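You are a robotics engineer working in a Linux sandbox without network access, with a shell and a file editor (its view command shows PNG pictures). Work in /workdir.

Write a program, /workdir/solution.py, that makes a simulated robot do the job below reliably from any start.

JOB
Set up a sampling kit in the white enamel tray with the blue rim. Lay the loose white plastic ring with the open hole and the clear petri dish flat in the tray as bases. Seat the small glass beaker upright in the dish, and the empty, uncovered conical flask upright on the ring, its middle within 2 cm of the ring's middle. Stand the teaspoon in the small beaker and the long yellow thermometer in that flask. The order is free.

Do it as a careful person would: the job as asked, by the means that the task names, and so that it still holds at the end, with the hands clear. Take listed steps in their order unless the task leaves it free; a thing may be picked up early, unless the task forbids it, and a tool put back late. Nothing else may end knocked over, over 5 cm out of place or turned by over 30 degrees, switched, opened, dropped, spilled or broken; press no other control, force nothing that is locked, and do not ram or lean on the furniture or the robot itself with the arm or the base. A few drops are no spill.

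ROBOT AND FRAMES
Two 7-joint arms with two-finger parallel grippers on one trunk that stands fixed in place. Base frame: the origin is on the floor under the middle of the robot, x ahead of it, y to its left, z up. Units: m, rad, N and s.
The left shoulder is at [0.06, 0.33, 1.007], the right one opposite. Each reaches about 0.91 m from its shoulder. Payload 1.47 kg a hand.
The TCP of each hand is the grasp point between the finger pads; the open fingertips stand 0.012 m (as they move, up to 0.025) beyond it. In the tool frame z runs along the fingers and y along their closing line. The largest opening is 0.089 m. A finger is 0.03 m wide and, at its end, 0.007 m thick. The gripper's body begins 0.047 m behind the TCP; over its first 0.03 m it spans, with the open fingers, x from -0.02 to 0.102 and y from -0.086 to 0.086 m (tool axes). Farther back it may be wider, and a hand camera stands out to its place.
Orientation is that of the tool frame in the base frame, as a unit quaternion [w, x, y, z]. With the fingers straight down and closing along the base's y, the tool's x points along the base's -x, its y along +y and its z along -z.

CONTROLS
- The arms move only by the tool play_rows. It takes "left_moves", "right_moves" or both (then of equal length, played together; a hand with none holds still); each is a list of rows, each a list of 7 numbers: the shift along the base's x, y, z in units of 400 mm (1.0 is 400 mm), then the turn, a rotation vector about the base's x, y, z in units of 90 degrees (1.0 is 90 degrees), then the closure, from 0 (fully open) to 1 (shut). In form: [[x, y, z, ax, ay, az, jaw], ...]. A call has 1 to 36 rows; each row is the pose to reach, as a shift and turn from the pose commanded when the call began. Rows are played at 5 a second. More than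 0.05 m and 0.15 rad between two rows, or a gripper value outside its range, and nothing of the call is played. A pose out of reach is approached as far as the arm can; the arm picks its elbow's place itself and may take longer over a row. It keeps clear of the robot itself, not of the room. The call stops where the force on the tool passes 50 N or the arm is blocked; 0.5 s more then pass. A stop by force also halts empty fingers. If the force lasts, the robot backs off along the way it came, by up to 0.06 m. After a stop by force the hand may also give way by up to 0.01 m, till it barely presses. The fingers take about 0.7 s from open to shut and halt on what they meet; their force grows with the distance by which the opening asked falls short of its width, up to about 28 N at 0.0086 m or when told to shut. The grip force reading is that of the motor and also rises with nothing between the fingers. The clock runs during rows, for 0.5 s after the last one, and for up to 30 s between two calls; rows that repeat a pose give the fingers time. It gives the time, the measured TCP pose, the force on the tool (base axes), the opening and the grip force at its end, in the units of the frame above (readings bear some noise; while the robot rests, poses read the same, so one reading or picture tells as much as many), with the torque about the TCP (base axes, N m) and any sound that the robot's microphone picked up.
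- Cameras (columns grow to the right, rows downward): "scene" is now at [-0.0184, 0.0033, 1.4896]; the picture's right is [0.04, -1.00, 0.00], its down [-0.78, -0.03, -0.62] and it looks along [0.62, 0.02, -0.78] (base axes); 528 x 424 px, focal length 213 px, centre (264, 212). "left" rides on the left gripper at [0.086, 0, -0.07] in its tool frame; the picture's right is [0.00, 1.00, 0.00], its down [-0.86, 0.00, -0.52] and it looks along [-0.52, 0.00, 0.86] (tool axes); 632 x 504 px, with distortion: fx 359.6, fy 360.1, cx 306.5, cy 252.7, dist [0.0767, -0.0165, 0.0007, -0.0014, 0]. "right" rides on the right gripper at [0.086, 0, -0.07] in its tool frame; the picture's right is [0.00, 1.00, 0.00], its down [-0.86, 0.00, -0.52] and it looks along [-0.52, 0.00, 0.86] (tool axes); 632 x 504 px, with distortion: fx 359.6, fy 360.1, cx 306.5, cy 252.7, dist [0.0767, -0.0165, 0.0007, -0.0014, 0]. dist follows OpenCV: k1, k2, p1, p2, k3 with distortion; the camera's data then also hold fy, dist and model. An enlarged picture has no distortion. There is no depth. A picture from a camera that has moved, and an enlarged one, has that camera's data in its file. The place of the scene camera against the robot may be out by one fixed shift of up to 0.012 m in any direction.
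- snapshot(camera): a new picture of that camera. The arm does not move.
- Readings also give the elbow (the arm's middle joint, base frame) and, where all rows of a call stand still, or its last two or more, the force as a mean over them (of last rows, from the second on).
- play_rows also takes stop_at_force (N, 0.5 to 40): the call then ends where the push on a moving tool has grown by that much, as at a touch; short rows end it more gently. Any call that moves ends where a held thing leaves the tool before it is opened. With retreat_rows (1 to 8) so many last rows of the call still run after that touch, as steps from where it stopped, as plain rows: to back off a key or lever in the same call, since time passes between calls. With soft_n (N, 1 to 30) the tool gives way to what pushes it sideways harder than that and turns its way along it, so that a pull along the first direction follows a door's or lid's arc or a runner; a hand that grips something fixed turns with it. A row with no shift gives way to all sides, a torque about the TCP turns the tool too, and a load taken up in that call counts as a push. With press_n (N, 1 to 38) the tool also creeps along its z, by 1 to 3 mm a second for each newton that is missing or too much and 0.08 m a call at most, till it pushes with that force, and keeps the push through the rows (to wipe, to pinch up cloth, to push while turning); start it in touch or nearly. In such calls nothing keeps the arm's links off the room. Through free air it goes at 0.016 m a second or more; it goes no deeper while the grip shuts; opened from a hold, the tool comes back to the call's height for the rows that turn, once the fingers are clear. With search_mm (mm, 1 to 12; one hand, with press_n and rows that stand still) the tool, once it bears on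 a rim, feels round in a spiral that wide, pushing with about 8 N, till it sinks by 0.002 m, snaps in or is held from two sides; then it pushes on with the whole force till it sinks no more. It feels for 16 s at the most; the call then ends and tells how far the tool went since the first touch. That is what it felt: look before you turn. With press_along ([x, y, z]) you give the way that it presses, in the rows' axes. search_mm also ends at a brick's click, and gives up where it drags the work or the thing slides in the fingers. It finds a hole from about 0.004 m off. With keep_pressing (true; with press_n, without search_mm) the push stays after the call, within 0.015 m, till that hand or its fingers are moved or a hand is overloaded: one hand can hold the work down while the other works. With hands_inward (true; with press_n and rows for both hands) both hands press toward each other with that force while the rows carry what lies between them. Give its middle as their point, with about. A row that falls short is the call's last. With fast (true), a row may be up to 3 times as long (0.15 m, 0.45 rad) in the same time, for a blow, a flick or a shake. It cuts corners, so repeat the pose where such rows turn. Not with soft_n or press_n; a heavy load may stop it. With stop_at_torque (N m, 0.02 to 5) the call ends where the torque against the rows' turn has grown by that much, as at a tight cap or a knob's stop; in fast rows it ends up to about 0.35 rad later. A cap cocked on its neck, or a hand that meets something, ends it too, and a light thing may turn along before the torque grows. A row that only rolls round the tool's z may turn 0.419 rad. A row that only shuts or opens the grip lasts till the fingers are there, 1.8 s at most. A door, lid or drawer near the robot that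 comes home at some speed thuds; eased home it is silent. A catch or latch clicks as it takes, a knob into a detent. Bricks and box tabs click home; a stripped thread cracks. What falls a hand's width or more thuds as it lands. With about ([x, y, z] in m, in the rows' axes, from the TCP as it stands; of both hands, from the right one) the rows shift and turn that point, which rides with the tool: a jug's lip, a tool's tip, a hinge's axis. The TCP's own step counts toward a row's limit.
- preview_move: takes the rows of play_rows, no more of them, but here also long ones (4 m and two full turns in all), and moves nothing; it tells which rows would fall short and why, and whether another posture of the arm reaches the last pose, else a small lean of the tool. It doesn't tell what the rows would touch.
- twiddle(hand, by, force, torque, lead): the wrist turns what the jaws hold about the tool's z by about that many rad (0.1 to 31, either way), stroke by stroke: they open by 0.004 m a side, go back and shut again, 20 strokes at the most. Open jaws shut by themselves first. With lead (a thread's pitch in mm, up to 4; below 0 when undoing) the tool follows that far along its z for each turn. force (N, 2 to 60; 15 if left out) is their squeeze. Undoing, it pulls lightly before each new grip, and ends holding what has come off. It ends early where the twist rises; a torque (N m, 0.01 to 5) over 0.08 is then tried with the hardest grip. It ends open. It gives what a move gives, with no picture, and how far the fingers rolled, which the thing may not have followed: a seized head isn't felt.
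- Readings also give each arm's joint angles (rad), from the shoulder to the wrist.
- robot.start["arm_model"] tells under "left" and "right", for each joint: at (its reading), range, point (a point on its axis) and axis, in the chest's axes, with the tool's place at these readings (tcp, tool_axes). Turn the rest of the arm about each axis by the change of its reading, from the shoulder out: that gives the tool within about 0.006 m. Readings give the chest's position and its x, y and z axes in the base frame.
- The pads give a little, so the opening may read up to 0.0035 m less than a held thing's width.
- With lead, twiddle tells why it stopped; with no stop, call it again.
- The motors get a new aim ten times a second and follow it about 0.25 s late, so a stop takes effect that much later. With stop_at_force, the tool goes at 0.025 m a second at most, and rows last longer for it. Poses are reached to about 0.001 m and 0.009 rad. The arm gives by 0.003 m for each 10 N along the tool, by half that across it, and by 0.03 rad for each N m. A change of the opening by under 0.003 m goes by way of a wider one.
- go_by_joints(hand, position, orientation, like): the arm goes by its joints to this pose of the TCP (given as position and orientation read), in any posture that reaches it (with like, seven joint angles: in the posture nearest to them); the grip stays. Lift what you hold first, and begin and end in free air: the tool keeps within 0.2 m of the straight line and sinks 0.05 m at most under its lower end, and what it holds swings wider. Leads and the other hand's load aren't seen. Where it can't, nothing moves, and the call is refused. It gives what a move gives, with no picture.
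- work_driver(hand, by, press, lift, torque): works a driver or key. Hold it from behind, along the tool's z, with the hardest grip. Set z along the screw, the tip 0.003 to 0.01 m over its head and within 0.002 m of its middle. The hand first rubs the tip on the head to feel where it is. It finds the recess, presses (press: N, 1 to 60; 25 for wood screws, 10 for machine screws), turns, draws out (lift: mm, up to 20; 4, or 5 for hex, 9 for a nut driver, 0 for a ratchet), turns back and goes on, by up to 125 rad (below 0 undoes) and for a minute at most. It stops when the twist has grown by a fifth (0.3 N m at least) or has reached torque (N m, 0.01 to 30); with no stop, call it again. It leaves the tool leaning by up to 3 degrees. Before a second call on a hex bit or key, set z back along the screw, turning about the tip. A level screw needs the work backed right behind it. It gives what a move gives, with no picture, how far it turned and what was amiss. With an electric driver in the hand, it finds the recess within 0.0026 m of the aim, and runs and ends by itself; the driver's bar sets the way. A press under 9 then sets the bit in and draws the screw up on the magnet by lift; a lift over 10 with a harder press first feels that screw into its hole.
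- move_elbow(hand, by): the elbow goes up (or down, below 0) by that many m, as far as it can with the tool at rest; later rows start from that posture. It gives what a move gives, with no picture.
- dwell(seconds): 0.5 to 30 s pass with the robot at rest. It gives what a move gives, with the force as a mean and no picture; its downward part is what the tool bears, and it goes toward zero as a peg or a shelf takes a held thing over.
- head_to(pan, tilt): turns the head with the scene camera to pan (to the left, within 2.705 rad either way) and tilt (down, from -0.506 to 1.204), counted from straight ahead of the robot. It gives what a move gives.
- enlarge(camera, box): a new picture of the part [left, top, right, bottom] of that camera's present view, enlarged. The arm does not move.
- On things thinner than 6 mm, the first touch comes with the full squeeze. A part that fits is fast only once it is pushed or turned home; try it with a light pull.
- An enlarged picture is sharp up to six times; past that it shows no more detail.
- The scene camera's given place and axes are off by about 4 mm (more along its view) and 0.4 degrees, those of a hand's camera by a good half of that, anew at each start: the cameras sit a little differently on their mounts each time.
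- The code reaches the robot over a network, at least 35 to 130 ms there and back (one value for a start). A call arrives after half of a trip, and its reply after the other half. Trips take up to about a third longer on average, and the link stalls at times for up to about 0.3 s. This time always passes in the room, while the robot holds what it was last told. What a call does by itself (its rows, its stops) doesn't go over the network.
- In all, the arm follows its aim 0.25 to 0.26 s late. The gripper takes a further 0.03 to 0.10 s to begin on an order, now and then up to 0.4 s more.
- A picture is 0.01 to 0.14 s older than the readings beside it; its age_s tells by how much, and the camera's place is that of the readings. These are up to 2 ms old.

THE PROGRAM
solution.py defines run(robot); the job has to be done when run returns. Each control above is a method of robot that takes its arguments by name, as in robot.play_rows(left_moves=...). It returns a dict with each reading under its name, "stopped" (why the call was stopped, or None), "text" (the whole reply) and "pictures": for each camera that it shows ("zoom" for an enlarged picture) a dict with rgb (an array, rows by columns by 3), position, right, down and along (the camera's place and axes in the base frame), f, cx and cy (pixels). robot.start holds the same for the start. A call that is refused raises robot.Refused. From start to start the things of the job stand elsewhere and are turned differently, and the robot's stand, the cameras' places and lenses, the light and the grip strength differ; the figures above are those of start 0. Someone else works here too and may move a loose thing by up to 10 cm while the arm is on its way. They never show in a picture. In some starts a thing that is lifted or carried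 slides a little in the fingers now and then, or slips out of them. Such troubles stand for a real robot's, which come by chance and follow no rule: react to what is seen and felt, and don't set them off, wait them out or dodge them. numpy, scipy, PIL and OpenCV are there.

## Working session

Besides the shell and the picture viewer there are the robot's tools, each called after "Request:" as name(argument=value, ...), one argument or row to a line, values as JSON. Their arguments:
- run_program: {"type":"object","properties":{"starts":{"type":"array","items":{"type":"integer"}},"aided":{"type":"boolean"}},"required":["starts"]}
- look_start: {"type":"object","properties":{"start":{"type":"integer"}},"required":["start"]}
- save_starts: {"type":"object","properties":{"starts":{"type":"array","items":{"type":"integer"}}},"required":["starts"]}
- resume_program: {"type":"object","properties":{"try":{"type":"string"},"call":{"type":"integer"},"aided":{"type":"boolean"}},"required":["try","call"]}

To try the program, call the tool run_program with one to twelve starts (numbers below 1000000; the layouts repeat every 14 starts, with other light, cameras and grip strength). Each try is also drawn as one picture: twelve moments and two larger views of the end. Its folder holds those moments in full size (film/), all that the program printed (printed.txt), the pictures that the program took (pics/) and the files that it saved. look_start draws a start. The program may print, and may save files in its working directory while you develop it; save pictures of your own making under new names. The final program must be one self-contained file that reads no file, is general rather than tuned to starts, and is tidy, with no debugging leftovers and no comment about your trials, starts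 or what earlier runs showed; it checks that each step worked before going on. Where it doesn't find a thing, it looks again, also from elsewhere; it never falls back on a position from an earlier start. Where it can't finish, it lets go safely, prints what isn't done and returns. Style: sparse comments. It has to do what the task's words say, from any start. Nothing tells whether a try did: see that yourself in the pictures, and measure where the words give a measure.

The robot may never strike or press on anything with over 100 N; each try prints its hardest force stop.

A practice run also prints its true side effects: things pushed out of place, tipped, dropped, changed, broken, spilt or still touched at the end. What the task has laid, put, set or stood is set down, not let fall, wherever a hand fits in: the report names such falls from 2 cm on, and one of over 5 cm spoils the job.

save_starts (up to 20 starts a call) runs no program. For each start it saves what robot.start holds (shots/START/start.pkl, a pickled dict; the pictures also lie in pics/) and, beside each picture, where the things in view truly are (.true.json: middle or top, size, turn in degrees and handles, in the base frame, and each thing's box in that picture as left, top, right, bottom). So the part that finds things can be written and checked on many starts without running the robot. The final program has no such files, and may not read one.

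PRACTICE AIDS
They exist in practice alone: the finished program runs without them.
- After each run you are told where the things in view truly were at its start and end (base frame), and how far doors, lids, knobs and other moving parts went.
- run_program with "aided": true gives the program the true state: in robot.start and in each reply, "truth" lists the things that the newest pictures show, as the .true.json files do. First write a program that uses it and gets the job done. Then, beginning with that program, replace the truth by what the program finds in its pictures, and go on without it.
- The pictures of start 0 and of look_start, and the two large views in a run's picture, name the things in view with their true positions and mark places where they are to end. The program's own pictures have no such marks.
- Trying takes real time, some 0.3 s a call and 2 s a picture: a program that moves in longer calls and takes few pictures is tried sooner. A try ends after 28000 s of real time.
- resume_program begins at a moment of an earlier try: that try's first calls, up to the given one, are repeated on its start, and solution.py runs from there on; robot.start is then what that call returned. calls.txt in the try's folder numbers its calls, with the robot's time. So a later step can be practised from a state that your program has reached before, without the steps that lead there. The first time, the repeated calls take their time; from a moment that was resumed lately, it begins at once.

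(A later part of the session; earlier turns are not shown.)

```bash
cd /workdir/dev; cat p1_geom.py p2_arm.py
```

```text
"""Sets up the sampling kit in the enamel tray.

Things are found by fitting their known outlines to the pictures. Every arm path is first
played through on a model of the arm and checked against what has been found.
"""
from collections import namedtuple
from contextlib import suppress
from copy import copy
from functools import lru_cache, partial
from itertools import product

import cv2
import numpy as np
from scipy.spatial.transform import Rotation

UP = np.array([0.0, 0.0, 1.0])
WIDE = 0.0888
FAR = 0.11
CAMERA_AT = np.array([0.086, 0.0, -0.07])
CAMERA_AXES = np.array([[0, 1, 0], [-0.8551, 0, -0.5185], [-0.5185, 0, 0.8551]]).T

TRAY_HALF = np.array([0.145, 0.1995])
TRAY_CORNER = 0.028
TRAY_HEIGHT = 0.04
TRAY_WALL = 0.018
TRAY_FLOOR = 0.004
SCREEN_HEIGHT = 0.1
WORK_AREA = np.array([[0.33, -0.36], [0.86, 0.62]])

# Bodies as stacks of cylinders along their axis: from, to, radius.
BODY = {
    "ring": [(0, 0.013, 0.069)],
    "dish": [(0, 0.014, 0.044)],
    "beaker": [(0, 0.096, 0.038)],
    "flask": [(0, 0.04, 0.042), (0.04, 0.07, 0.035), (0.07, 0.1, 0.026), (0.1, 0.145, 0.019)],
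    "spoon": [(0, 0.048, 0.015), (0.048, 0.14, 0.006)],
    "thermometer": [(0, 0.3, 0.006)],
    "large beaker": [(0, 0.2, 0.076)],
    "eyewash": [(0, 0.2, 0.02), (0.2, 0.29, 0.036)],
    "eyewash lever": [(0.11, 0.2, 0.014)],
}

ORDER = ("dish", "beaker", "spoon", "ring", "flask", "thermometer")
RODS = ("spoon", "thermometer")
BASE = {"beaker": "dish", "spoon": "beaker", "flask": "ring", "thermometer": "flask"}
# How high above its foot a base bears what stands in or on it, and how far from its axis.
BEARS = {"dish": (0.004, 0.01), "ring": (0.013, 0.035), "beaker": (0.003, 0.034), "flask": (0.003, 0.038)}
MOUTH = {"beaker": 0.037, "flask": 0.016}
# How far a glass can slide down between the pads and still be held.
SAG = {"beaker": 0.024, "flask": 0.045}

Pose = namedtuple("Pose", "p R")
Thing = namedtuple("Thing", "foot axis face", defaults=(UP,))


class Trouble(Exception):
    """A step did not work out; the job is looked over and the step tried anew."""


class Slipped(Trouble):
    """A thing has left the fingers."""


def unit(v):
    return v / np.linalg.norm(v, axis=-1, keepdims=True)


def turn(vector):
    return cv2.Rodrigues(np.asarray(vector, float))[0]


def turn_between(start, end):
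    return cv2.Rodrigues(end @ start.T)[0].ravel()


def swing(a, b):
    """The shortest turn that takes direction a to direction b."""
    normal = np.cross(a, b)
    size = np.linalg.norm(normal)
    return turn(normal / size * np.arctan2(size, a @ b)) if size > 1e-9 else np.eye(3)


def heading(degrees):
    return np.array([np.cos(np.radians(degrees)), np.sin(np.radians(degrees)), 0.0])


def bearing(v):
    return np.degrees(np.arctan2(v[1], v[0]))


def apart(a, b):
    return float(np.linalg.norm((a - b)[:2]))


def lean(axis):
    return np.degrees(np.arccos(np.clip(axis[2], -1, 1)))


def attitude(yaw, tilt=0.0):
    """Tool axes with the camera's side facing yaw and the fingers swung out that way by tilt."""
    out, t = heading(yaw), np.radians(tilt)
    x, z = out * np.cos(t) + UP * np.sin(t), out * np.sin(t) - UP * np.cos(t)
    return np.column_stack([x, np.cross(z, x), z])


def shifted(pose, shift):
    return Pose(pose.p + shift, pose.R)


def backed(pose, distance):
    return shifted(pose, -distance * pose.R[:, 2])


def looking_at(point, yaw, tilt, distance):
    R = attitude(yaw, tilt)
    return Pose(point - R @ (CAMERA_AT + distance * CAMERA_AXES[:, 2]), R)


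def middle_of(name, thing):
    return thing.foot + BODY[name][-1][1] / 2 * thing.axis


def in_tool(thing, pose):
    return Thing(pose.R.T @ (thing.foot - pose.p), pose.R.T @ thing.axis, pose.R.T @ thing.face)


def in_room(thing, pose):
    return Thing(pose.p + pose.R @ thing.foot, pose.R @ thing.axis, pose.R @ thing.face)


def holding(held, R, goal):
    """The tool's pose, near the axes R, that brings a held thing to its goal."""
    R = swing(R @ held.axis, goal.axis) @ R
    return Pose(goal.foot - R @ held.foot, R)


def between(start, end, step, angle, eased=False):
    shift, spin = end.p - start.p, turn_between(start.R, end.R)
    count = max(np.linalg.norm(shift) / step, np.linalg.norm(spin) / angle, 1e-3)
    count = int(np.ceil(count * (1.35 if eased else 1)))
    parts = np.arange(1, count + 1) / count
    if eased:
        parts = parts - 0.35 * np.sin(2 * np.pi * parts) / (2 * np.pi)
    return [Pose(start.p + s * shift, turn(s * spin) @ start.R) for s in parts]


def across(axis):
    first = unit(np.cross(axis, np.eye(3)[np.argmin(np.abs(axis))]))
    return first, np.cross(axis, first)


def fingertip(opening):
    """How far the fingertips stand beyond the TCP; the linkage swings them out as they shut."""
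    return np.sqrt(0.055 ** 2 - (opening / 2 - 0.009) ** 2) - 0.030


def box_points(low, high, step):
    lines = [np.linspace(a, b, int(np.ceil(abs(b - a) / step)) + 1) for a, b in zip(low, high)]
    grid = np.array(list(product(*lines)))
    return grid[(np.isclose(grid, low) | np.isclose(grid, high)).any(axis=1)]


def hand_parts(opening, step):
    """Points on the fingers, knuckles, body and camera of a hand, part by part."""
    tip, half = fingertip(opening), opening / 2
    side = [box_points((-0.015, half, tip - 0.026), (0.016, half + 0.007, tip), step),
            box_points((-0.016, half, tip - 0.058), (0.016, half + 0.016, tip - 0.026), step),
            box_points((-0.02, 0.02, -0.1), (0.02, max(half + 0.042, 0.064), -0.047), 1.5 * step)]
    return side + [part * [1, -1, 1] for part in side] + [
        box_points((-0.038, -0.05, -0.15), (0.038, 0.05, -0.08), 1.8 * step),
        box_points((-0.06, -0.02, -0.145), (-0.038, 0.02, -0.095), 1.8 * step),
        box_points((0.068, -0.018, -0.092), (0.105, 0.018, -0.05), 1.5 * step)]


@lru_cache(64)
def hand_points(opening):
    return np.vstack(hand_parts(opening, 0.014))


def body_points(name, thing):
    first, second = across(thing.axis)
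    angles = np.linspace(0, 2 * np.pi, 16, endpoint=False)[:, None]
    round_ = np.cos(angles) * first + np.sin(angles) * second
    return np.vstack([thing.foot + h * thing.axis + radius * round_[::1 if radius > 0.01 else 4]
                      for low, high, radius in BODY[name]
                      for h in np.linspace(low, high, int((high - low) / 0.02) + 2)])


def corner_gap(a, b):
    return np.sqrt(np.maximum(a, 0) ** 2 + np.maximum(b, 0) ** 2) + np.minimum(np.maximum(a, b), 0)


class Room:
    """What has been found so far, and how far points are from it."""

    def __init__(self):
        self.bench = 0.85
        self.tray = None
        self.screen = None
        self.things = {}

    @property
    def floor(self):
        return self.bench + TRAY_FLOOR

    def from_rim(self, points):
        """Level distance from the tray's outer edge, below zero inside."""
        local = np.abs((points - self.tray.p) @ self.tray.R)[..., :2] - (TRAY_HALF - TRAY_CORNER)
        return corner_gap(local[..., 0], local[..., 1]) - TRAY_CORNER

    def from_screen(self, points):
        """Level distance from the low screen that ends the bench, below zero beyond it."""
        return (points - self.screen.p) @ self.screen.R[:, 1]

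    def ground(self, points):
        return np.where(self.from_rim(points) < 0, self.floor, self.bench)

    def resting(self, name, places):
        """Places lifted to what would bear a thing there."""
        heights, base = self.ground(places), self.things.get(BASE.get(name))
        if base is not None and name not in RODS:
            height, radius = BEARS[BASE[name]]
            on_base = np.linalg.norm((places - base.foot)[..., :2], axis=-1) < radius
            heights = np.where(on_base, base.foot[2] + height, heights)
        return places * [1, 1, 0] + heights[..., None] * UP

    def gap_to(self, name, points):
        thing = self.things[name]
        offset = points - thing.foot
        h = offset @ thing.axis
        r = np.sqrt(np.maximum(np.einsum("ij,ij->i", offset, offset) - h ** 2, 0))
        gaps = np.full(len(points), FAR)
        near = (r < 0.08 + FAR) & (h < BODY[name][-1][1] + FAR)
        r, h = r[near], h[near]
        gaps[near] = np.min([corner_gap(r - radius, np.maximum(low - h, h - high))
                             for low, high, radius in BODY[name]], axis=0)
        return gaps

    def gap(self, points, skip=()):
        if self.tray is None:
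            return corner_gap(0.27 - points[..., 0], points[..., 2] - self.bench - 0.26)
        height = points[..., 2] - self.bench
        rim, side = self.from_rim(points), self.from_screen(points)
        wall = TRAY_WALL * (1 - 0.3 * np.clip(height / TRAY_HEIGHT, 0, 1))
        clutter = np.where(points[..., 0] > self.tray.p[0] + 0.1, 0.4, 0.21)
        gaps = [corner_gap(np.maximum(rim, -wall - rim), height - TRAY_HEIGHT),
                corner_gap(np.maximum(side, -0.012 - side), height - SCREEN_HEIGHT),
                corner_gap(np.maximum(side + 0.06, 0.3 - points[..., 0]), height - clutter),
                corner_gap(WORK_AREA[1][0] - points[..., 0], height - 0.45)]
        gaps += [self.gap_to(name, points) for name in self.things if name not in skip]
        if "bench" not in skip:
            gaps.append(corner_gap(0.27 - points[..., 0], height))
        return np.min(gaps, axis=0)


Leg = namedtuple("Leg", "to opening skip load margin", defaults=(WIDE, (), None, 0.012))


class Link:
    """The line to the robot, with its latest readings."""

    def __init__(self, robot):
        self.robot, self.reading = robot, dict(robot.start)

    def call(self, name, **arguments):
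        try:
            reply = getattr(self.robot, name)(**arguments)
        except self.robot.Refused as refusal:
            raise Trouble(f"{name} was refused: {refusal}") from refusal
        self.reading.update(reply)
        return reply


class Arm:
    """One arm: its model for planning, and its commands."""

    def __init__(self, link, side, room):
        self.link, self.side, self.room = link, side, room
        start = link.reading
        model, chest = start["arm_model"][side], np.array(start["chest position"])
        self.zero, self.limits = np.array(model["at"]), np.array(model["range"])
        self.pivots, self.axes = np.array(model["point"]) + chest, unit(np.array(model["axis"]))
        self.tool = Pose(np.array(model["tcp"]) + chest, np.array(model["tool_axes"]).T)
        self.shoulder = self.pivots[0]
        self.outward = np.sign(self.shoulder[1])
        self.home = Pose(self.shoulder + [0.31, self.outward * 0.17, 0.21],
                         attitude(self.outward * 5, 25))
        self.posture = self.solve(np.array([-0.4, -0.8, 0, 2.2, 0, 1.2, 0]), self.home, 60)[0]
        self.aim, self.jaw, self.other = self.pose, 0.0, None

    def read(self, name):
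        return self.link.reading[f"{self.side}_{name}"]

    @property
    def pose(self):
        w, x, y, z = self.read("orientation")
        return Pose(np.array(self.read("position")), Rotation.from_quat([x, y, z, w]).as_matrix())

    @property
    def joints(self):
        return np.array(self.read("joint angles"))

    def forward(self, joints):
        R, shift = np.eye(3), np.zeros(3)
        pivots, axes = np.zeros((7, 3)), np.zeros((7, 3))
        for i, angle in enumerate(joints - self.zero):
            pivots[i], axes[i] = R @ self.pivots[i] + shift, R @ self.axes[i]
            R = R @ turn(self.axes[i] * angle)
            shift = pivots[i] - R @ self.pivots[i]
        return Pose(R @ self.tool.p + shift, R @ self.tool.R), pivots, axes

    def solve(self, joints, goal, rounds=5):
        for _ in range(rounds):
            pose, pivots, axes = self.forward(joints)
            error = np.r_[goal.p - pose.p, 0.3 * turn_between(pose.R, goal.R)]
            if np.linalg.norm(error) < 1e-3:
                return joints, pivots
            jacobian = np.vstack([np.cross(axes, pose.p - pivots).T, 0.3 * axes.T])
            step = jacobian.T @ np.linalg.solve(jacobian @ jacobian.T + 1e-4 * np.eye(6), error)
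            joints = joints + np.clip(step, -0.4, 0.4)
        return joints, None

    @staticmethod
    def link_balls(pivots):
        elbow, wrist, flange = pivots[3], pivots[4], pivots[6]
        centres = [elbow + s * (wrist - elbow) for s in (0, 0.25, 0.5, 0.75, 1)]
        return (np.array(centres + [(wrist + flange) / 2, flange]),
                np.array([0.08, 0.085, 0.075, 0.06, 0.055, 0.06, 0.045]))

    def balls(self):
        pose, pivots, _ = self.forward(self.joints)
        centres, radii = self.link_balls(pivots)
        hand = pose.p + np.array([[0, 0, -0.06], CAMERA_AT]) @ pose.R.T
        return np.vstack([centres, hand]), np.r_[radii, 0.095, 0.035]

    def outline(self):
        """Convex clouds of points that together cover the arm."""
        pose, (centres, radii) = self.pose, self.link_balls(self.forward(self.joints)[1])
        ball = unit(box_points(-np.ones(3), np.ones(3), 1))
        return ([pose.p + part @ pose.R.T for part in hand_parts(self.read("opening"), 1)]
                + [centre + radius * ball for centre, radius in zip(centres, radii)])

    def within_reach(self, pose):
        behind = pose.p - 0.247 * pose.R[:, 2] - self.shoulder
        along = behind @ pose.R[:, 2]
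        aside = np.sqrt(max(behind @ behind - along ** 2, 0))
        return np.hypot(along, aside - 0.076) < 0.642

    def strain(self, pose):
        """How far a pose takes the arm from an easy posture."""
        facing = unit((pose.R[:, 0] + pose.R[:, 2]) * [1, 1, 0])
        twist = np.arccos(np.clip(facing @ unit((pose.p - self.shoulder) * [1, 1, 0]), -1, 1))
        if twist > 2.5:
            return np.inf
        joints = self.solve(self.posture, pose, 10)[0]
        beyond = np.array([0.55 - joints[5], joints[3] - 2.4, 0.9 - joints[3], abs(joints[4]) - 1.2])
        return twist ** 2 / 3 + np.maximum(beyond, 0) @ [1.5, 3, 1.5, 0.5]

    def hand_gap(self, poses, leg):
        points = hand_points(round(leg.opening, 3))
        if leg.load is not None:
            points = np.vstack([points, leg.load])
        cloud = np.vstack([pose.p + points @ pose.R.T for pose in poses])
        return self.room.gap(cloud, leg.skip).min()

    def rehearse(self, legs, state=None):
        """Plays legs through on the model: the pose and joints at their end, or None."""
        pose, joints = state or (self.pose, self.joints)
        path = []
        for leg in legs:
            poses = between(pose, leg.to, 0.02, 0.09)
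            if not self.within_reach(leg.to) or self.hand_gap(poses, leg) < leg.margin:
                return None
            pose, path = leg.to, path + [(pose, leg.skip[:1]) for pose in poses]
        others, sizes = self.other.balls()
        for pose, skip in path:
            after, pivots = self.solve(joints, pose)
            room_left = np.minimum(after - self.limits[:, 0], self.limits[:, 1] - after)
            if (pivots is None or np.abs(after - joints).max() > 0.4 or room_left.min() < 0.12
                    or after[3] > 2.85 or pivots[3, 2] < self.shoulder[2] + 0.06):
                return None
            joints = after
            centres, radii = self.link_balls(pivots)
            if (self.room.gap(centres, skip) - radii).min() < 0.012:
                return None
            centres, radii = np.vstack([centres, pose.p]), np.r_[radii, 0.1]
            spacing = np.linalg.norm(centres[:, None] - others, axis=-1)
            if (spacing - sizes - radii[:, None]).min() < 0.0:
                return None
        return pose, joints

    def routes(self, start, goal):
        """Ways through free air from start to goal, the plainest first."""
        halfway = turn(turn_between(start.R, goal.R) / 2) @ start.R
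        yield [goal]
        for rise in (0.0, 0.05, 0.1, 0.17):
            first = [shifted(start, rise * UP)] if rise else []
            height = max(start.p[2] + rise, goal.p[2])
            last = [shifted(goal, (height - goal.p[2]) * UP), goal]
            if rise:
                yield first + [goal]
                yield first + last
            for part, back in product((0.5, 0.2, 0.8), (0.06, 0.13)):
                by = start.p + rise * UP + part * (last[0].p - start.p - rise * UP) - [back, 0, 0]
                yield first + [Pose(by, halfway)] + last
        yield [backed(start, 0.08), backed(goal, 0.08), goal]
        yield [backed(start, 0.08), self.home, backed(goal, 0.08), goal]

    def route(self, goal, state=None, then=(), **leg):
        """The first clear way to a goal from which further legs can be played, and their end."""
        state = state or (self.pose, self.joints)
        joints = state[1]
        for pose in between(state[0], goal, 0.08, 0.3):
            joints = self.solve(joints, pose, 3)[0]
        if self.rehearse([Leg(goal, **leg), *then], (goal, joints)):
            for poses in self.routes(state[0], goal):
                if "load" in leg and any(pose.p[0] < min(0.36, state[0].p[0]) for pose in poses):
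                    continue
                end = self.rehearse([Leg(pose, **leg) for pose in poses] + list(then), state)
                if end:
                    return poses, end
        return None, None

    def play(self, poses, **options):
        """Plays poses as rows and tells why the call was stopped, if it was."""
        for first in range(0, len(poses), 36):
            part = poses[first:first + 36]
            rows = [[*((pose.p - self.aim.p) / 0.4).tolist(),
                     *(turn_between(self.aim.R, pose.R) / (np.pi / 2)).tolist(), self.jaw]
                    for pose in part]
            reply = self.link.call("play_rows", **{f"{self.side}_moves": rows}, **options)
            self.aim = self.pose if reply["stopped"] else part[-1]
            if "left the tool" in (reply["stopped"] or ""):
                raise Slipped(f"a thing slipped out of the {self.side} hand")
            if reply["stopped"]:
                return reply["stopped"]
        return None

    def rows(self, poses, step, angle):
        return [row for start, end in zip([self.aim, *poses], poses)
                for row in between(start, end, step, angle, eased=True)]

    def move(self, poses, step=0.045, angle=0.14):
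        stopped = self.play(self.rows(poses, step, angle))
        if stopped:
            raise Trouble(stopped)
        if np.linalg.norm(self.pose.p - poses[-1].p) > 0.012:
            self.aim = self.pose
            raise Trouble(f"the {self.side} arm fell short")

    def feel(self, shift, step=0.004, force=3.0):
        """Moves on until something is touched, and tells whether it was."""
        start, way = self.aim, unit(shift)
        stopped = self.play(between(start, shifted(start, shift), step, 1), stop_at_force=force)
        if stopped:
            self.aim = shifted(start, (self.pose.p - start.p) @ way * way)
        return bool(stopped)

    def grip(self, opening):
        self.jaw = float(np.clip(1 - opening / WIDE, 0, 1))
        self.play([self.aim] * 3)
        return self.read("opening")

    def swings_clear(self, joints):
        """Whether the arm can go by its joints from these to its resting posture."""
        for part in np.linspace(0.05, 1, 25):
            pose, pivots, _ = self.forward(joints + part * (self.posture - joints))
            centres, radii = self.link_balls(pivots)
            if min(self.hand_gap([pose], Leg(pose)), (self.room.gap(centres) - radii).min()) < 0.02:
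                return False
        return True

    def park(self):
        if np.linalg.norm(self.pose.p - self.home.p) > 0.01:
            leg = {"margin": 0.002, "opening": WIDE * (1 - self.jaw)}
            poses, _ = self.route(self.home, **leg)
            for back, rise in product((0, 0.05), (0, 0.06, 0.12, 0.2)):
                if poses is None:
                    pose = shifted(backed(self.pose, back), rise * UP)
                    end = self.rehearse([Leg(pose, **leg)])
                    poses = [pose] if end and self.swings_clear(end[1]) else None
            if poses is None:
                raise Trouble(f"no clear way back for the {self.side} arm")
            self.move(poses)
        if np.abs(self.joints - self.posture).max() > 0.3 or apart(self.pose.p, self.home.p) > 0.01:
            x, y, z, w = Rotation.from_matrix(self.home.R).as_quat().tolist()
            with suppress(Trouble):
                self.link.call("go_by_joints", hand=self.side, position=self.home.p.tolist(),
                               orientation=[w, x, y, z], like=self.posture.tolist())
            self.aim = self.pose
```

```bash
cd /workdir/dev; cat p3_see.py
```

```text
# A stroke is a run of model points with their directions, and the mark it leaves in a picture:
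# a "line" or "spot" of that width, an "edge", or the "end" of a line.
Stroke = namedtuple("Stroke", "points along tint mark width faint weight")
Fit = namedtuple("Fit", "score thing")
# Derivatives are kept as whole numbers of so many steps a unit.
FINE = 10000


class View:
    """One picture, free of distortion, with its camera."""

    def __init__(self, picture, fault=(0, 0, 0, 0)):
        rgb = picture["rgb"]
        self.focal = np.array([picture["f"], picture.get("fy", picture["f"])])
        self.centre = np.array([picture["cx"], picture["cy"]])
        self.open = np.pad(np.ones(np.array(rgb.shape[:2]) - 6, np.uint8), 3)
        if "dist" in picture:
            lens = np.eye(3)
            lens[[0, 1], [0, 1]], lens[:2, 2] = self.focal, self.centre
            maps = cv2.initUndistortRectifyMap(lens, np.array(picture["dist"], float), None, lens,
                                               rgb.shape[1::-1], cv2.CV_32FC1)
            rgb = cv2.remap(rgb, *maps, cv2.INTER_CUBIC, borderMode=cv2.BORDER_REPLICATE)
            self.open &= cv2.remap(self.open, *maps, cv2.INTER_NEAREST)
        self.rgb = rgb
        axes = np.column_stack([picture[k] for k in ("right", "down", "along")])
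        self.eye = np.array(picture["position"]) + axes @ fault[:3]
        self.axes = axes @ turn(fault[3] * UP)
        self.layers = {}

    def pixels(self, points):
        x, y, depth = self.axes.T @ points.reshape(-1, 3).T - (self.eye @ self.axes)[:, None]
        depth = np.maximum(depth, 1e-3)
        pixels = np.column_stack([c + f * v / depth for c, f, v in zip(self.centre, self.focal, (x, y))])
        return pixels.reshape(*points.shape[:-1], 2), depth.reshape(points.shape[:-1])

    def hide(self, points):
        pixels, depth = self.pixels(points)
        if depth.min() > 0.005:
            hull = cv2.convexHull(pixels.astype(np.int32))
            cv2.fillConvexPoly(self.open, hull, 0)
            cv2.polylines(self.open, [hull], True, 0, 7)

    def shows(self, point):
        pixel, depth = self.pixels(point)
        return depth > 0.03 and (pixel > 0).all() and (pixel < self.open.shape[::-1]).all()

    def without(self, draw):
        """A copy in which the lines of a drawing are hidden."""
        view = copy(self)
        view.open = self.open.copy()
        for stroke in draw(self.eye):
            for pixel, depth in zip(*self.pixels(stroke.points[0])):
                if depth > 0.03:
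                    cv2.circle(view.open, pixel.round().astype(int).tolist(),
                               int(0.002 * self.focal[0] / depth) + 1, 0, -1)
        return view

    def tinted(self, tint):
        rgb = self.rgb.astype(np.float32)
        bright = rgb[rgb.sum(-1) >= np.percentile(rgb.sum(-1), 60)]
        r, g, b = np.moveaxis(rgb / np.median(bright, axis=0) + 0.12, -1, 0)
        dark, blue = -np.log((r + g + b) / 3), np.log(b / np.maximum(r, g))
        if tint == "dark":
            return dark
        if tint == "metal":
            coloured = cv2.dilate(np.log(np.max([r, g, b], 0) / np.min([r, g, b], 0)), np.ones((3, 3)))
            return np.clip(dark, 0, 0.7) * np.clip(2 - coloured / 0.15, 0, 1)
        if tint == "red":
            return np.log(r / g) - np.maximum(np.log(g / b), 0)
        if tint == "yellow":
            return np.log(np.minimum(r, g) / b)
        return blue

    def layer(self, tint, level):
        """First and second derivatives of a tint at one of ten scales, and by how much they are shrunk."""
        shrunk = 2 ** max((level - 1) // 2, 0)
        if (tint, level) not in self.layers:
            if tint not in self.layers:
                self.layers[tint] = self.tinted(tint)
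            image = cv2.resize(self.layers[tint], None, fx=1 / shrunk, fy=1 / shrunk, interpolation=cv2.INTER_AREA)
            sigma = 2 ** (level / 2) / shrunk
            if tint == "metal":
                glint = cv2.getStructuringElement(cv2.MORPH_ELLIPSE, (int(0.6 * sigma) * 2 + 3,) * 2)
                image = cv2.morphologyEx(image, cv2.MORPH_CLOSE, glint)
            image = cv2.GaussianBlur(image, (0, 0), sigma)
            orders = ((1, 0), (0, 1), (2, 0), (1, 1), (0, 2))
            self.layers[tint, level] = np.dstack([
                cv2.Sobel(image, cv2.CV_32F, i, j, scale=FINE * sigma ** (i + j) / (8 if i + j == 1 else 4))
                for i, j in orders]).astype(np.int16)
        return self.layers[tint, level], shrunk

    def derivatives(self, tint, pixels, widths):
        """The derivatives at these pixels, each at the scale that suits its mark's width."""
        levels = np.clip(np.round(2 * np.log2(widths / 2)), 0, 9).astype(int)
        found = np.zeros((len(pixels), 5), np.float32)
        for level in np.flatnonzero(np.bincount(levels)):
            chosen, (layer, shrunk) = np.flatnonzero(levels == level), self.layer(tint, level)
            for part in np.array_split(chosen, len(chosen) // 30000 + 1):
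                at = (pixels[None, part].astype(np.float32) + 0.5) / np.float32(shrunk) - 0.5
                found[part] = cv2.remap(layer, at, None, cv2.INTER_LINEAR, borderMode=cv2.BORDER_REPLICATE)[0]
        return found.T / FINE

    def evidence(self, stroke, blur=0.0):
        """Per point, how clearly its mark shows (-1 to 1), and whether it is in sight."""
        pixels, depth = self.pixels(stroke.points)
        x, y = (np.clip(pixels[..., i], 0, self.open.shape[1 - i] - 1).astype(int) for i in (0, 1))
        seen = (self.open[y, x] > 0) & (depth > 0.03)
        ahead = (stroke.points + 1e-3 * stroke.along)[seen]
        pixels, widths = pixels[seen], (np.maximum(stroke.width, blur) * self.focal[0] / depth)[seen]
        run = (self.pixels(ahead)[0] - pixels).T
        tx, ty = run / (np.sqrt(run[0] ** 2 + run[1] ** 2) + 1e-9)
        gx, gy, gxx, gxy, gyy = self.derivatives(stroke.tint, pixels, widths)
        bend_along = gxx * tx ** 2 + 2 * gxy * tx * ty + gyy * ty ** 2
        bend_across = gxx + gyy - bend_along
        slope_along, slope_across = gx * tx + gy * ty, gy * tx - gx * ty
        if stroke.mark == "line":
            value = -bend_across - np.abs(bend_along) - 0.3 * np.abs(slope_across)
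        elif stroke.mark == "spot":
            value = -2 * np.maximum(bend_across, bend_along)
        elif stroke.mark == "end":
            value = -slope_along - np.abs(slope_across)
        else:
            value = (np.hypot(slope_across, 0.7 * bend_across)
                     - np.hypot(slope_along, 0.7 * bend_along))
        clarity = np.zeros(seen.shape)
        clarity[seen] = np.maximum(value / (np.abs(value) + stroke.faint), -0.4)
        return clarity, seen * stroke.weight


def match(views, draw, blur=0.0):
    """How well the strokes drawn for each guess agree with the views; hidden parts count less."""
    total, sight = 0.0, 0.0
    for view in views:
        shown, whole = 0.0, 0.0
        for stroke in draw(view.eye):
            value, seen = view.evidence(stroke, blur)
            total, shown = total + (value * seen).mean(-1), shown + seen.mean(-1)
            whole = whole + np.broadcast_to(stroke.weight, seen.shape).mean(-1)
        sight = sight + np.sqrt(shown * whole) + 0.2 * whole
    return 1.2 * total / (sight + 1e-9)


def match_many(views, draw, guesses, blur=0.0):
    """Matches the drawings of many guesses, a thousand at a time."""
    return np.concatenate([match(views, draw(*(part[i:i + 1000] for part in guesses)), blur)
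                           for i in range(0, len(guesses[0]), 1000)])


def climb(rate, size, rounds=7):
    """The best rated guess of so many numbers, each about 1 at most, by ever tighter sampling."""
    random = np.random.default_rng(0)
    best, middle, shape, count = np.zeros(size), np.zeros(size), np.eye(size), 24 * size
    for _ in range(rounds):
        guesses = random.multivariate_normal(middle, shape, count)
        guesses[0] = best
        rating = rate(guesses)
        elite = guesses[np.argsort(-rating)[:count // 6]]
        best, middle = elite[0], elite[:3].mean(0)
        shape = 0.75 * (elite - middle).T @ (elite - middle) / len(elite) + 0.2 * shape
    return best, rating.max()


def peaks(points, rating, count, spacing):
    """The numbers of the best rated points that keep their distance from each other."""
    chosen = []
    for i in np.argsort(-rating)[:3000]:
        if len(chosen) < count and all(np.abs(points[i] - points[k]).max() > spacing for k in chosen):
            chosen.append(i)
    return chosen


def patch(centre, half, step):
    x, y = (np.arange(c - h, c + h + 1e-9, step) for c, h in zip(centre, np.broadcast_to(half, 2)))
    return np.stack(np.meshgrid(x, y, [0.0]), -1).reshape(-1, 3)


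def directions(leans, step):
    """Directions all round at so many degrees from upright, about a step of degrees apart."""
    return np.array([np.sin(t) * heading(yaw) + np.cos(t) * UP for t in np.radians(leans)
                     for yaw in np.linspace(0, 360, int(360 / step * np.sin(t)) + 1, endpoint=False)])


# Round things: circles (radius, height, mark, width, faint, weight), then the wall's profile.
CIRCLES = {
    "ring": [(0.027, 0.0128, "edge", 0.001, 0.02, 1.3), (0.042, 0.0128, "edge", 0.001, 0.01, 0.8),
             (0.0548, 0.01, "edge", 0.001, 0.01, 0.8), (0.068, 0.0055, "edge", 0.001, 0.01, 1.0)],
    "dish": [(0.0434, 0.0135, "edge", 0.001, 0.03, 1.0), (0.0433, 0.013, "line", 0.002, 0.02, 0.4),
             (0.0433, 0.001, "edge", 0.001, 0.01, 0.4)],
    "beaker": [(0.038, 0.0955, "edge", 0.001, 0.03, 1.3), (0.0368, 0.095, "line", 0.002, 0.02, 0.3)],
    "flask": [(0.0162, 0.1425, "line", 0.002, 0.04, 0.5), (0.0165, 0.1425, "edge", 0.001, 0.04, 0.6),
              (0.0415, 0.009, "edge", 0.001, 0.01, 0.5)],
    "large beaker": [(0.067, 0.003, "edge", 0.002, 0.01, 1.0),
                     (0.071, 0.198, "edge", 0.002, 0.02, 0.5)],
}
NEAR_HALVES = {"beaker": [(0.035, 0.004, "edge", 0.001, 0.01, 0.7)]}
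# These dark circles show only where the glass stands on something.
FOOTPRINTS = {"dish": [(0.0354, 0.001, "line", 0.0025, 0.04, 0.5)],
              "flask": [(0.0305, 0.001, "line", 0.0018, 0.04, 0.6)]}
WALLS = {
    "beaker": [(0.0345, 0.01), (0.035, 0.088)],
    "flask": [(0.0412, 0.02), (0.0178, 0.104), (0.0168, 0.138)],
    "large beaker": [(0.068, 0.01), (0.068, 0.19)],
}


def draw_round(name, feet, axes, lifted, count):
    circles = CIRCLES[name] + ([] if lifted else FOOTPRINTS.get(name, []))

    def draw(eye):
        toward = eye - feet
        rise = (toward * axes).sum(-1, keepdims=True)
        toward = toward - rise * axes
        reach = np.linalg.norm(toward, axis=-1, keepdims=True) + 1e-9
        first = (toward / reach)[:, None]
        second = np.cross(axes[:, None], first)
        angles = np.linspace(0, 2 * np.pi, count, endpoint=False)[:, None]
        out = np.cos(angles) * first + np.sin(angles) * second
        along = np.cos(angles) * second - np.sin(angles) * first
        near = np.cos(angles[:, 0]) > -0.1
        strokes = [Stroke((feet + height * axes)[:, None] + radius * out, along, "dark", *looks)
                   for radius, height, *looks in circles]
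        strokes += [Stroke((feet + height * axes)[:, None] + radius * out[:, near], along[:, near], "dark", *looks)
                    for radius, height, *looks in NEAR_HALVES.get(name, [])]
        wall = WALLS.get(name, [])
        for (r0, h0), (r1, h1) in zip(wall, wall[1:]):
            slope = (r1 - r0) / (h1 - h0)
            cosine = ((r0 + slope * (rise - h0)) / reach)[:, None]
            sides = np.tile([1, -1], count // 5)[:, None]
            parts = np.repeat(np.linspace(0, 1, count // 5), 2)[:, None]
            out = np.clip(cosine, -1, 1) * first + sides * np.sqrt(np.maximum(1 - cosine ** 2, 0)) * second
            points = feet[:, None] + (h0 + parts * (h1 - h0)) * axes[:, None] + (r0 + parts * (r1 - r0)) * out
            weight = (np.abs(cosine[..., 0]) < 0.9) * min(8 * (h1 - h0), 0.7)
            strokes.append(Stroke(points, axes[:, None] + slope * out, "dark", "edge", 0.001, 0.01, weight))
        return strokes
    return draw


# Long things: runs along the axis (from, to, points, tint, mark, width, faint, weight).
RUNS = {
    "thermometer": [(0.007, 0.007, 1, "red", "spot", 0.006, 0.1, 1.0),
                    (0.28, 0.28, 1, "yellow", "spot", 0.009, 0.1, 1.0),
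                    (0.11, 0.265, 16, "yellow", "line", 0.005, 0.015, 0.7),
                    (0.02, 0.09, 8, "red", "line", 0.002, 0.015, 0.4)],
    "eyewash": [(0.02, 0.035, 2, "red", "line", 0.028, 0.1, 0.6),
                (0.11, 0.16, 5, "red", "line", 0.03, 0.1, 1.0),
                (0.055, 0.085, 3, "dark", "line", 0.028, 0.2, 0.6)],
    "eyewash lever": [(0.125, 0.155, 4, "red", "line", 0.012, 0.1, 1.0)],
}


def draw_long(feet, axes, runs):
    strokes = [Stroke(feet[:, None] + np.linspace(low, high, count)[:, None] * axes[:, None],
                      axes[:, None], *looks) for low, high, count, *looks in runs]
    return lambda eye: strokes


def draw_spoon(feet, axes, face):
    """The bowl's rim and its dark middle, then the handle that slopes back from it."""
    side = unit(np.cross(face, axes) + 1e-9)
    frames = np.stack([axes, side, np.cross(axes, side)], axis=1)
    angles = np.linspace(0.5, 2 * np.pi - 0.5, 14)
    rim = np.column_stack([0.026 + 0.026 * np.cos(angles), 0.014 * np.sin(angles), np.full(14, 0.004)])
    rim_runs = unit(np.gradient(rim, axis=0))
    handle = np.linspace((0.06, 0, 0.007), (0.13, 0, -0.0035), 14)
    slope = unit(handle[-1:] - handle[:1]) @ frames

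    def draw(eye):
        facing = np.abs((unit(eye - feet) * frames[:, 2]).sum(-1, keepdims=True))
        bowl = feet + (0.038 - 0.011 * facing) * axes
        end = feet[:, None] + np.array([[0.14, 0, -0.003]]) @ frames
        return [Stroke(feet[:, None] + rim @ frames, rim_runs @ frames, "dark", "edge", 0.002, 0.04, 0.5),
                Stroke(bowl[:, None], slope, "metal", "spot", 0.012 + 0.012 * facing, 0.15, 0.5),
                Stroke(feet[:, None] + handle @ frames, slope, "metal", "line", 0.002 + 0.005 * facing, 0.08, 1.2),
                Stroke(end, slope, "metal", "end", 0.006, 0.1, 0.3 * facing)]
    return draw


def drawing(name, feet, axes, face=UP, lifted=False, count=40):
    feet, axes = np.broadcast_arrays(feet, axes)
    if name == "spoon":
        return draw_spoon(feet, axes, face)
    if name in RUNS:
        return draw_long(feet, axes, RUNS[name])
    return draw_round(name, feet, axes, lifted, count)


def draw_tray(places, turns, tints=("blue",)):
    """The blue rim, for guesses of the tray's place and turn."""
    inner, radius = np.r_[TRAY_HALF - TRAY_CORNER, 0], TRAY_CORNER - 0.0018
    points, along = [], []
    for side in range(0, 360, 90):
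        out, run = heading(side), heading(side + 90)
        for angle in side + np.array([20, 45, 70]):
            points.append(inner * (out + run) + radius * heading(angle))
            along.append(heading(angle + 90))
        for part in np.linspace(-1, 1, 12):
            points.append(inner * (out + part * run) + radius * out)
            along.append(run)
    spin = Rotation.from_rotvec(np.outer(turns, UP)).as_matrix().transpose(0, 2, 1)
    points = places[:, None] + np.array(points) @ spin + UP * (TRAY_HEIGHT - 0.0025)
    strokes = [Stroke(points, np.array(along) @ spin, tint, "line", 0.003, 0.05, 1.0) for tint in tints]
    return lambda eye: strokes


def finger_strokes(pose, opening):
    """The outline of the fingers' ends as the hand's own camera sees it."""
    edges = np.array([[[-13.7, 0, -24], [-13.7, 0, -6]], [[-10.5, 0, -1.3], [11.5, 0, -1.3]],
                      [[16.5, 2.8, -2.5], [16.5, 5.5, -2.5]], [[16.5, 6.8, -4], [16.5, 6.8, -18]]])
    edges = edges / 1000 + [0, opening / 2, fingertip(opening)]
    edges = np.vstack([edges, edges * [1, -1, 1]]) @ pose.R.T + pose.p
    runs = edges[:, 1] - edges[:, 0]
    points = edges[:, 0] + np.linspace(0, 1, 8)[:, None, None] * runs
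    return [Stroke(points.reshape(1, -1, 3), np.tile(unit(runs), (8, 1)), "dark", "edge", 0.0005, 0.5, 1)]


def camera_fault(view, strokes, doubt, roll=0.0):
    """The shift in its own axes and the roll of a camera that put known strokes where they show."""
    def rate(steps):
        faults = (fault + spread * steps)[:, None]
        moved = [stroke._replace(points=stroke.points - faults[..., :3] @ view.axes.T
                                 - faults[..., 3:] * np.cross(view.axes[:, 2], stroke.points - view.eye))
                 for stroke in strokes]
        return match([view], lambda eye: moved, blur)

    fault = np.zeros(4)
    for shift, blur in ((doubt, 1.4 * doubt), (doubt / 3, doubt / 2), (doubt / 8, 0.0)):
        spread = np.array([shift, shift, shift, roll])
        fault = fault + spread * climb(rate, 4, 10)[0]
    return fault


def find_tray(views, heights):
    def rate(guesses, blur):
        return match_many(views, draw_tray, (guesses[:, :3], guesses[:, 3]), blur)

    places = patch((0.55, 0.15), (0.14, 0.3), 0.02)
    guesses = np.vstack([np.column_stack([places + height * UP, np.full(len(places), angle)])
                         for height, angle in product(heights, np.radians(np.arange(-90, 90, 10)))])
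    fits = []
    for guess in guesses[peaks(guesses, rate(guesses, 0.03), 5, 0.04)]:
        for blur, spread in ((0.025, 0.015), (0.01, 0.005), (0.0, 0.0015)):
            spread = spread * np.array([1, 1, 1, 5])
            step, score = climb(lambda steps: rate(guess + spread * steps, blur), 4)
            guess = guess + spread * step
        fits.append((score, Pose(guess[:3], turn(guess[3] * UP))))
    return max(fits, key=lambda fit: fit[0])


def find_screen(views, tray):
    """The low screen to the right of the work place, by its dark top edge."""
    lines = patch((tray.p[1] - 0.55, 0), (0.3, 0.3), 0.003)
    along = np.column_stack([np.cos(lines[:, 1]), np.sin(lines[:, 1]), lines[:, 2]])
    middles = tray.p * [1, 0, 1] + np.outer(lines[:, 0], [0, 1, 0]) + [0.08, 0, SCREEN_HEIGHT]
    edge = partial(draw_long, runs=[(-0.14, 0.16, 20, "dark", "line", 0.012, 0.2, 1)])
    best = np.argmax(match_many(views, edge, (middles, along)))
    return Pose(middles[best] + [0, 0.004, 0], turn(lines[best, 1] * UP))


def freedom(shifts=(), turns=()):
    """The ways in which a pose may be off, as rows of a shift and a turn."""
    return np.array([[*shift, 0, 0, 0] for shift in shifts] + [[0, 0, 0, *spin] for spin in turns])


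def displaced(thing, pivot, motions):
    spin = Rotation.from_rotvec(motions[:, 3:])
    return pivot + spin.apply(thing.foot - pivot) + motions[:, :3], spin.apply(thing.axis)


def refine(name, views, thing, ways, lifted=False):
    """The best fit of a thing near a pose."""
    def rate(steps):
        return match(views, drawing(name, *displaced(thing, pivot, steps @ ways), thing.face, lifted))

    pivot = middle_of(name, thing)
    step, score = climb(rate, len(ways), 4 + len(ways))
    feet, axes = displaced(thing, pivot, step[None] @ ways)
    return Fit(score, Thing(feet[0], axes[0], thing.face))


def search(name, views, feet, axes, ways, face=UP, lifted=False):
    """The best fit of a thing, starting from the most promising of many poses."""
    def rate(chosen, count):
        draw = partial(drawing, name, face=face, lifted=lifted, count=count)
        return match_many(views, draw, (feet[chosen], axes[chosen]), blur)

    feet, axes = np.broadcast_arrays(feet, axes)
    chosen, blur = np.arange(len(feet)), 0.003 if name in CIRCLES else 0.005
    if not len(chosen):
        return Fit(0.0, None)
    if len(chosen) > 2000 and name in CIRCLES:
        chosen = np.argsort(-rate(chosen, 12))[:1500]
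    ends = np.hstack([feet, feet + BODY[name][-1][1] * axes])[chosen]
    spacing = 0.01 if len(chosen) > 100 else 0.003
    return best_of(refine(name, views, Thing(feet[i], axes[i], face), ways, lifted)
                   for i in chosen[peaks(ends, rate(chosen, 40), 4, spacing)])


def best_of(fits):
    return max(fits, key=lambda fit: fit.score, default=Fit(0.0, None))
```

```bash
cd /workdir/dev; cat p4_eyes.py
```

```text
LEVEL = freedom(0.0015 * np.eye(3)[:2])
# The least score that counts as having found a thing.
SURE = {"ring": 0.3, "dish": 0.27, "beaker": 0.27, "flask": 0.22, "spoon": 0.38, "thermometer": 0.32,
        "large beaker": 0.15, "eyewash": 0.25, "tray": 0.15}
# By how much a nodded glass must fit better than one that sits in the fingers as it was taken.
FIRM = {"beaker": 0.05, "flask": 0.12}
# How high the two ends of a rod's axis are when it lies.
LYING = {"spoon": (0.008, 0.004), "thermometer": (0.005, 0.0055)}
# Spots that give a rod away: how far along it, their tint and their width.
SPOTS = {"spoon": [(0.027, "metal", 0.024)], "thermometer": [(0.007, "red", 0.006), (0.28, "yellow", 0.009)]}
# The degrees by which a fallen thing may lean.
LEANS = {"dish": range(0, 41, 10), "ring": range(0, 31, 7), "beaker": (0, 9, 18, 80, 88), "flask": (0, 7, 14, 21, 100)}


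def loose(name):
    angle = 0.003 / max(BODY[name][-1][1], 0.08)
    return freedom(0.002 * np.eye(3), angle * np.eye(3))


class Eyes:
    """Takes the pictures and finds things in them."""

    def __init__(self, link, room, arms):
        self.link, self.room, self.arms = link, room, arms
        self.faults = {"left": [], "right": [], "scene": []}
        self.head = None
        # Things that fell or went missing: round where to look, and how far.
        self.fallen = {}
        # Rods that have been over their vessels.
        self.offered = set()

    def view(self, picture, camera):
        view = View(picture, np.mean(self.faults[camera], axis=0))
        for arm in self.arms:
            for part in arm.outline():
                view.hide(part)
        return view

    def shoot(self, arm):
        """A view from a hand; the first few set the camera right by the fingers."""
        picture = self.link.call("snapshot", camera=arm.side)["pictures"][arm.side]
        if len(self.faults[arm.side]) < 3:
            fingers = finger_strokes(arm.pose, arm.read("opening"))
            self.faults[arm.side].append(camera_fault(View(picture), fingers, 0.003))
        return self.view(picture, arm.side)

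    def zoom(self, point, half):
        centre, depth = self.head.pixels(point)
        half = self.head.focal * half * np.array([1, 0.8]) / depth
        centre = np.clip(centre, half, self.head.open.shape[::-1] - half)
        box = [*(centre - half).tolist(), *(centre + half).tolist()]
        return self.link.call("enlarge", camera="scene", box=box)["pictures"]["zoom"]

    def aim_head(self):
        """Turns the head to the tray and sets its camera right by the tray's rim."""
        tray = self.room.tray
        self.link.call("head_to", pan=np.radians(bearing(tray.p)), tilt=0.8)
        self.head = View(self.link.call("snapshot", camera="scene")["pictures"]["scene"])
        rim = draw_tray(tray.p[None], [np.radians(bearing(tray.R[:, 0]))], ("blue", "dark"))(None)
        self.faults["scene"].append(camera_fault(View(self.zoom(tray.p, 0.26)), rim, 0.01, 0.003))

    def overview(self, point, half=0.2):
        return self.view(self.zoom(point, half), "scene")

    def area(self, near, reach, step):
        """Places on the bench and in the tray, near a point if one is given."""
        low, high = WORK_AREA
        if near is not None:
            near = np.clip(near[:2], low, high)
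            low, high = np.maximum(low, near - reach), np.minimum(high, near + reach)
        return self.room.resting(None, patch((low + high) / 2, (high - low) / 2, step))

    def places(self, name, near=None, reach=0.0, step=0.0035):
        """Where a thing could rest without being inside another one."""
        room = self.room
        places, radius = room.resting(name, self.area(near, reach, step)), BODY[name][0][2]
        free = room.from_screen(places) > radius - 0.005
        for other, thing in room.things.items():
            stacked = name == BASE.get(other) or other in (name, BASE.get(name))
            if other in ORDER and not (stacked or other in RODS or name in RODS):
                span = np.linalg.norm((places - thing.foot)[:, :2], axis=1)
                free &= span > max(radius, BODY[other][0][2])
        return places[free]

    def standing(self, name, views, places):
        fit = search(name, views, places, UP, LEVEL)
        return fit._replace(thing=Thing(self.room.resting(name, fit.thing.foot), UP)) if fit.thing else fit

    def lying(self, name, views, places, rises=(0.0,)):
        """The best fit of a lying rod, with an end raised by one of the rises, starting from its spots."""
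        (tip, end), length = LYING[name], BODY[name][-1][1]
        points = np.vstack([places + (tip + rise) * UP for rise in rises])
        slopes = (np.unique([rises, np.negative(rises)]) + end - tip) / length
        axes = directions(90 - np.degrees(slopes), 0.2 / length)
        feet = [np.zeros((0, 3))]
        for along, tint, width in SPOTS[name]:
            spot = partial(draw_long, axes=UP[None], runs=[(0, 0, 1, tint, "spot", width, 0.1, 1)])
            best = peaks(points, match(views, spot(points)), 40 if name == "spoon" else 10, 0.01)
            feet += [points[i] - along * axes for i in best]
        feet, axes = np.vstack(feet), np.tile(axes, (len(feet) - 1, 1))
        ends = np.stack([feet, feet + length * axes])
        lower = (ends[..., 2] - self.room.ground(ends)).min(axis=0)
        inside = ((ends[..., :2] > WORK_AREA[0]) & (ends[..., :2] < WORK_AREA[1])).all(axis=(0, 2))
        chosen = inside & (lower > -0.002) & (lower < 0.02)
        ways = loose(name) if len(rises) > 1 else freedom(0.002 * np.eye(3)[:2], [0.004 / length * UP])
        return search(name, views, feet[chosen], axes[chosen], ways)

    def askew(self, name, views, near, reach):
        """The best fit of a fallen thing that leans or rests on another, or lies on its side."""
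        length = BODY[name][-1][1]
        if name in RODS:
            return self.lying(name, views, self.area(near, reach + length / 2, 0.004), np.arange(0, 0.07, 0.007))
        places, axes = self.area(near, reach, 0.005), directions(LEANS[name], 10)
        rises = np.where(axes[:, 2] > 0.999, BEARS["ring"][0], BODY[name][0][2] * np.hypot(*axes.T[:2]))
        feet = places[:, None] + np.outer(rises, UP) - length / 2 * axes * [1, 1, 0]
        return search(name, views, feet.reshape(-1, 3), np.tile(axes, (len(places), 1)), loose(name), lifted=True)

    def in_vessel(self, name, views):
        """The best fit of a rod that stands in its vessel and leans on the mouth."""
        base = BASE[name]
        vessel, (floor, radius) = self.room.things[base], BEARS[base]
        glass = drawing(base, vessel.foot[None], vessel.axis[None], count=120)
        views = [view.without(glass) for view in views if view.shows(middle_of(base, vessel))] or views
        feet = patch((0, 0), radius, 0.007)
        feet = feet[np.linalg.norm(feet, axis=1) < radius] + (floor + 0.002) * UP
        mouth = directions([90], 0.25 / MOUTH[base]) * (MOUTH[base] - 0.004) + BODY[base][-1][1] * UP
        axes = unit(mouth - feet[:, None]).reshape(-1, 3)
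        feet = vessel.foot + np.repeat(feet, len(mouth), axis=0)
        return best_of(search(name, views, feet, axes, loose(name)[:5], heading(roll))
                       for roll in range(0, 360, 45 if name == "spoon" else 360))

    def in_hand(self, name, views, pose, grasped, last):
        """The best fit of a held thing, which may have slid and turned between the pads."""
        thing, (x, y, z) = in_room(grasped, pose), pose.R.T
        pivot = thing.foot + (pose.p - thing.foot) @ thing.axis * thing.axis
        sideways, few = np.cross(y, thing.axis), np.radians([-4, -2, 0, 2, 4])
        nods = np.array([[0, 0, 0, *(a * y + b * sideways)] for a, b in product(few, few)])
        slides = product(np.arange(-0.003 - SAG.get(name, 0.024), 0.028, 0.003), np.arange(-0.027, 0.028, 0.003),
                         np.radians(np.arange(-36, 37, 1.5)))
        motions = np.array([[*(a * thing.axis + b * sideways), *(c * y)] for a, b, c in slides])
        ways = freedom([0.001 * x, 0.001 * z, 0.0005 * y], [0.008 * y, 0.008 * sideways])
        stayed = refine(name, views, thing, ways[:3], True)
        nodded = search(name, views, *displaced(thing, pivot, nods), ways, thing.face, True)
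        moved = search(name, views, *displaced(thing, pivot, motions), ways, thing.face, True)
        jump = min(np.linalg.norm(moved.thing.foot - in_room(held, pose).foot) for held in (grasped, last))
        if moved.score > nodded.score + 0.03 + (1 if name in SAG else 2) * jump:
            return moved
        return nodded if nodded.score > stayed.score + FIRM.get(name, 0) else stayed

    def find(self, name, views, near=None, reach=0.0):
        for view in views:
            view.layers.clear()
        if name in RODS:
            return self.lying(name, views, self.places(name, near, reach + BODY[name][-1][1] / 2))
        return self.standing(name, views, self.places(name, near, reach))

    def obstacles(self, views):
        """Finds the tall things that stand in the arms' way."""
        room = self.room
        for view in views:
            view.layers.clear()
        for name in ("eyewash", "large beaker"):
            places = self.places(name, step=0.005)
            fit = self.standing(name, views, places[room.from_rim(places) > BODY[name][0][2]])
            if fit.score > SURE[name]:
                room.things[name] = fit.thing
        if "eyewash" in room.things:
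            places = room.things["eyewash"].foot + 0.04 * directions([90], 10)
            room.things["eyewash lever"] = self.standing("eyewash lever", views, places).thing

    def survey(self, views):
        """Finds the tray, and with it the bench, then everything else anew."""
        room = self.room
        score, tray = find_tray(views, room.bench + np.array([0] if room.tray else np.linspace(-0.1, 0.1, 9)))
        if score < SURE["tray"]:
            raise Trouble("the tray is not to be seen")
        room.bench = room.bench if room.tray else tray.p[2]
        room.tray = Pose(np.r_[tray.p[:2], room.bench], tray.R)
        room.screen = room.screen or find_screen(views, tray)
        before, room.things = room.things, {}
        for name in ("ring", "dish", "flask", "beaker", "spoon", "thermometer"):
            self.locate(name, views, before.get(name))
        if not {"eyewash", "large beaker"} <= set(before):
            self.obstacles(views)
        room.things = {name: thing for name, thing in before.items() if name not in ORDER} | room.things

    def locate(self, name, views, last):
        """Looks for a thing where it was, then everywhere, then as a fallen one, then in its vessel."""
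        fit = self.find(name, views, middle_of(name, last), 0.02) if last else Fit(0.0, None)
        if fit.score < SURE[name]:
            fit = self.find(name, views)
        if name in self.fallen:
            askew = self.askew(name, views, *self.fallen[name])
            fit = askew if askew.score > max(fit.score, SURE[name]) + 0.04 else fit
        if fit.score < SURE[name] and name in self.offered and BASE[name] in self.room.things:
            if self.stands_in(name, views):
                return
        if self.settle(name, fit, views, None if name in self.offered else last):
            return
        if name in self.fallen:
            self.fallen[name] = self.fallen[name][0], min(self.fallen[name][1] + 0.07, 0.27)
        elif last:
            self.fallen[name] = middle_of(name, last), 0.13

    def stands_in(self, name, views):
        """Whether a rod shows in its vessel; one that has fallen has to show plainly."""
        fit = self.in_vessel(name, views)
        seen = fit.score > (0.65 if name in self.fallen else 0.4) * SURE[name]
        if seen:
            self.room.things[name] = fit.thing
            self.fallen.pop(name, None)
        return seen

    def settle(self, name, fit, views, last):
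        """Takes a new find for a thing, unless it shows about as well where it was last seen."""
        sure = fit.score > SURE[name]
        if last is not None:
            near = sure and apart(middle_of(name, fit.thing), middle_of(name, last)) < 0.02
            if name in self.fallen or not near:
                stayed = refine(name, views, last, LEVEL / 2)
                if stayed.score > max(0.4 * SURE[name], fit.score - (0.02 if near else 0.1)):
                    fit, sure = stayed, True
        if sure:
            self.room.things[name] = fit.thing
        return sure

    def follow(self, name, views, doubt=0.0):
        """Finds a thing again that may have been moved; a shift within the doubt is not believed."""
        things = self.room.things
        last = things[name]
        if not self.settle(name, self.find(name, views, middle_of(name, last), 0.12), views, last):
            raise Trouble(f"the {name} is out of sight")
        if apart(things[name].foot, last.foot) < doubt:
            things[name] = last
        return things[name]

    def still_there(self, name, views):
        return refine(name, views, self.room.things[name], LEVEL / 2).score > 0.4 * SURE[name]
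```

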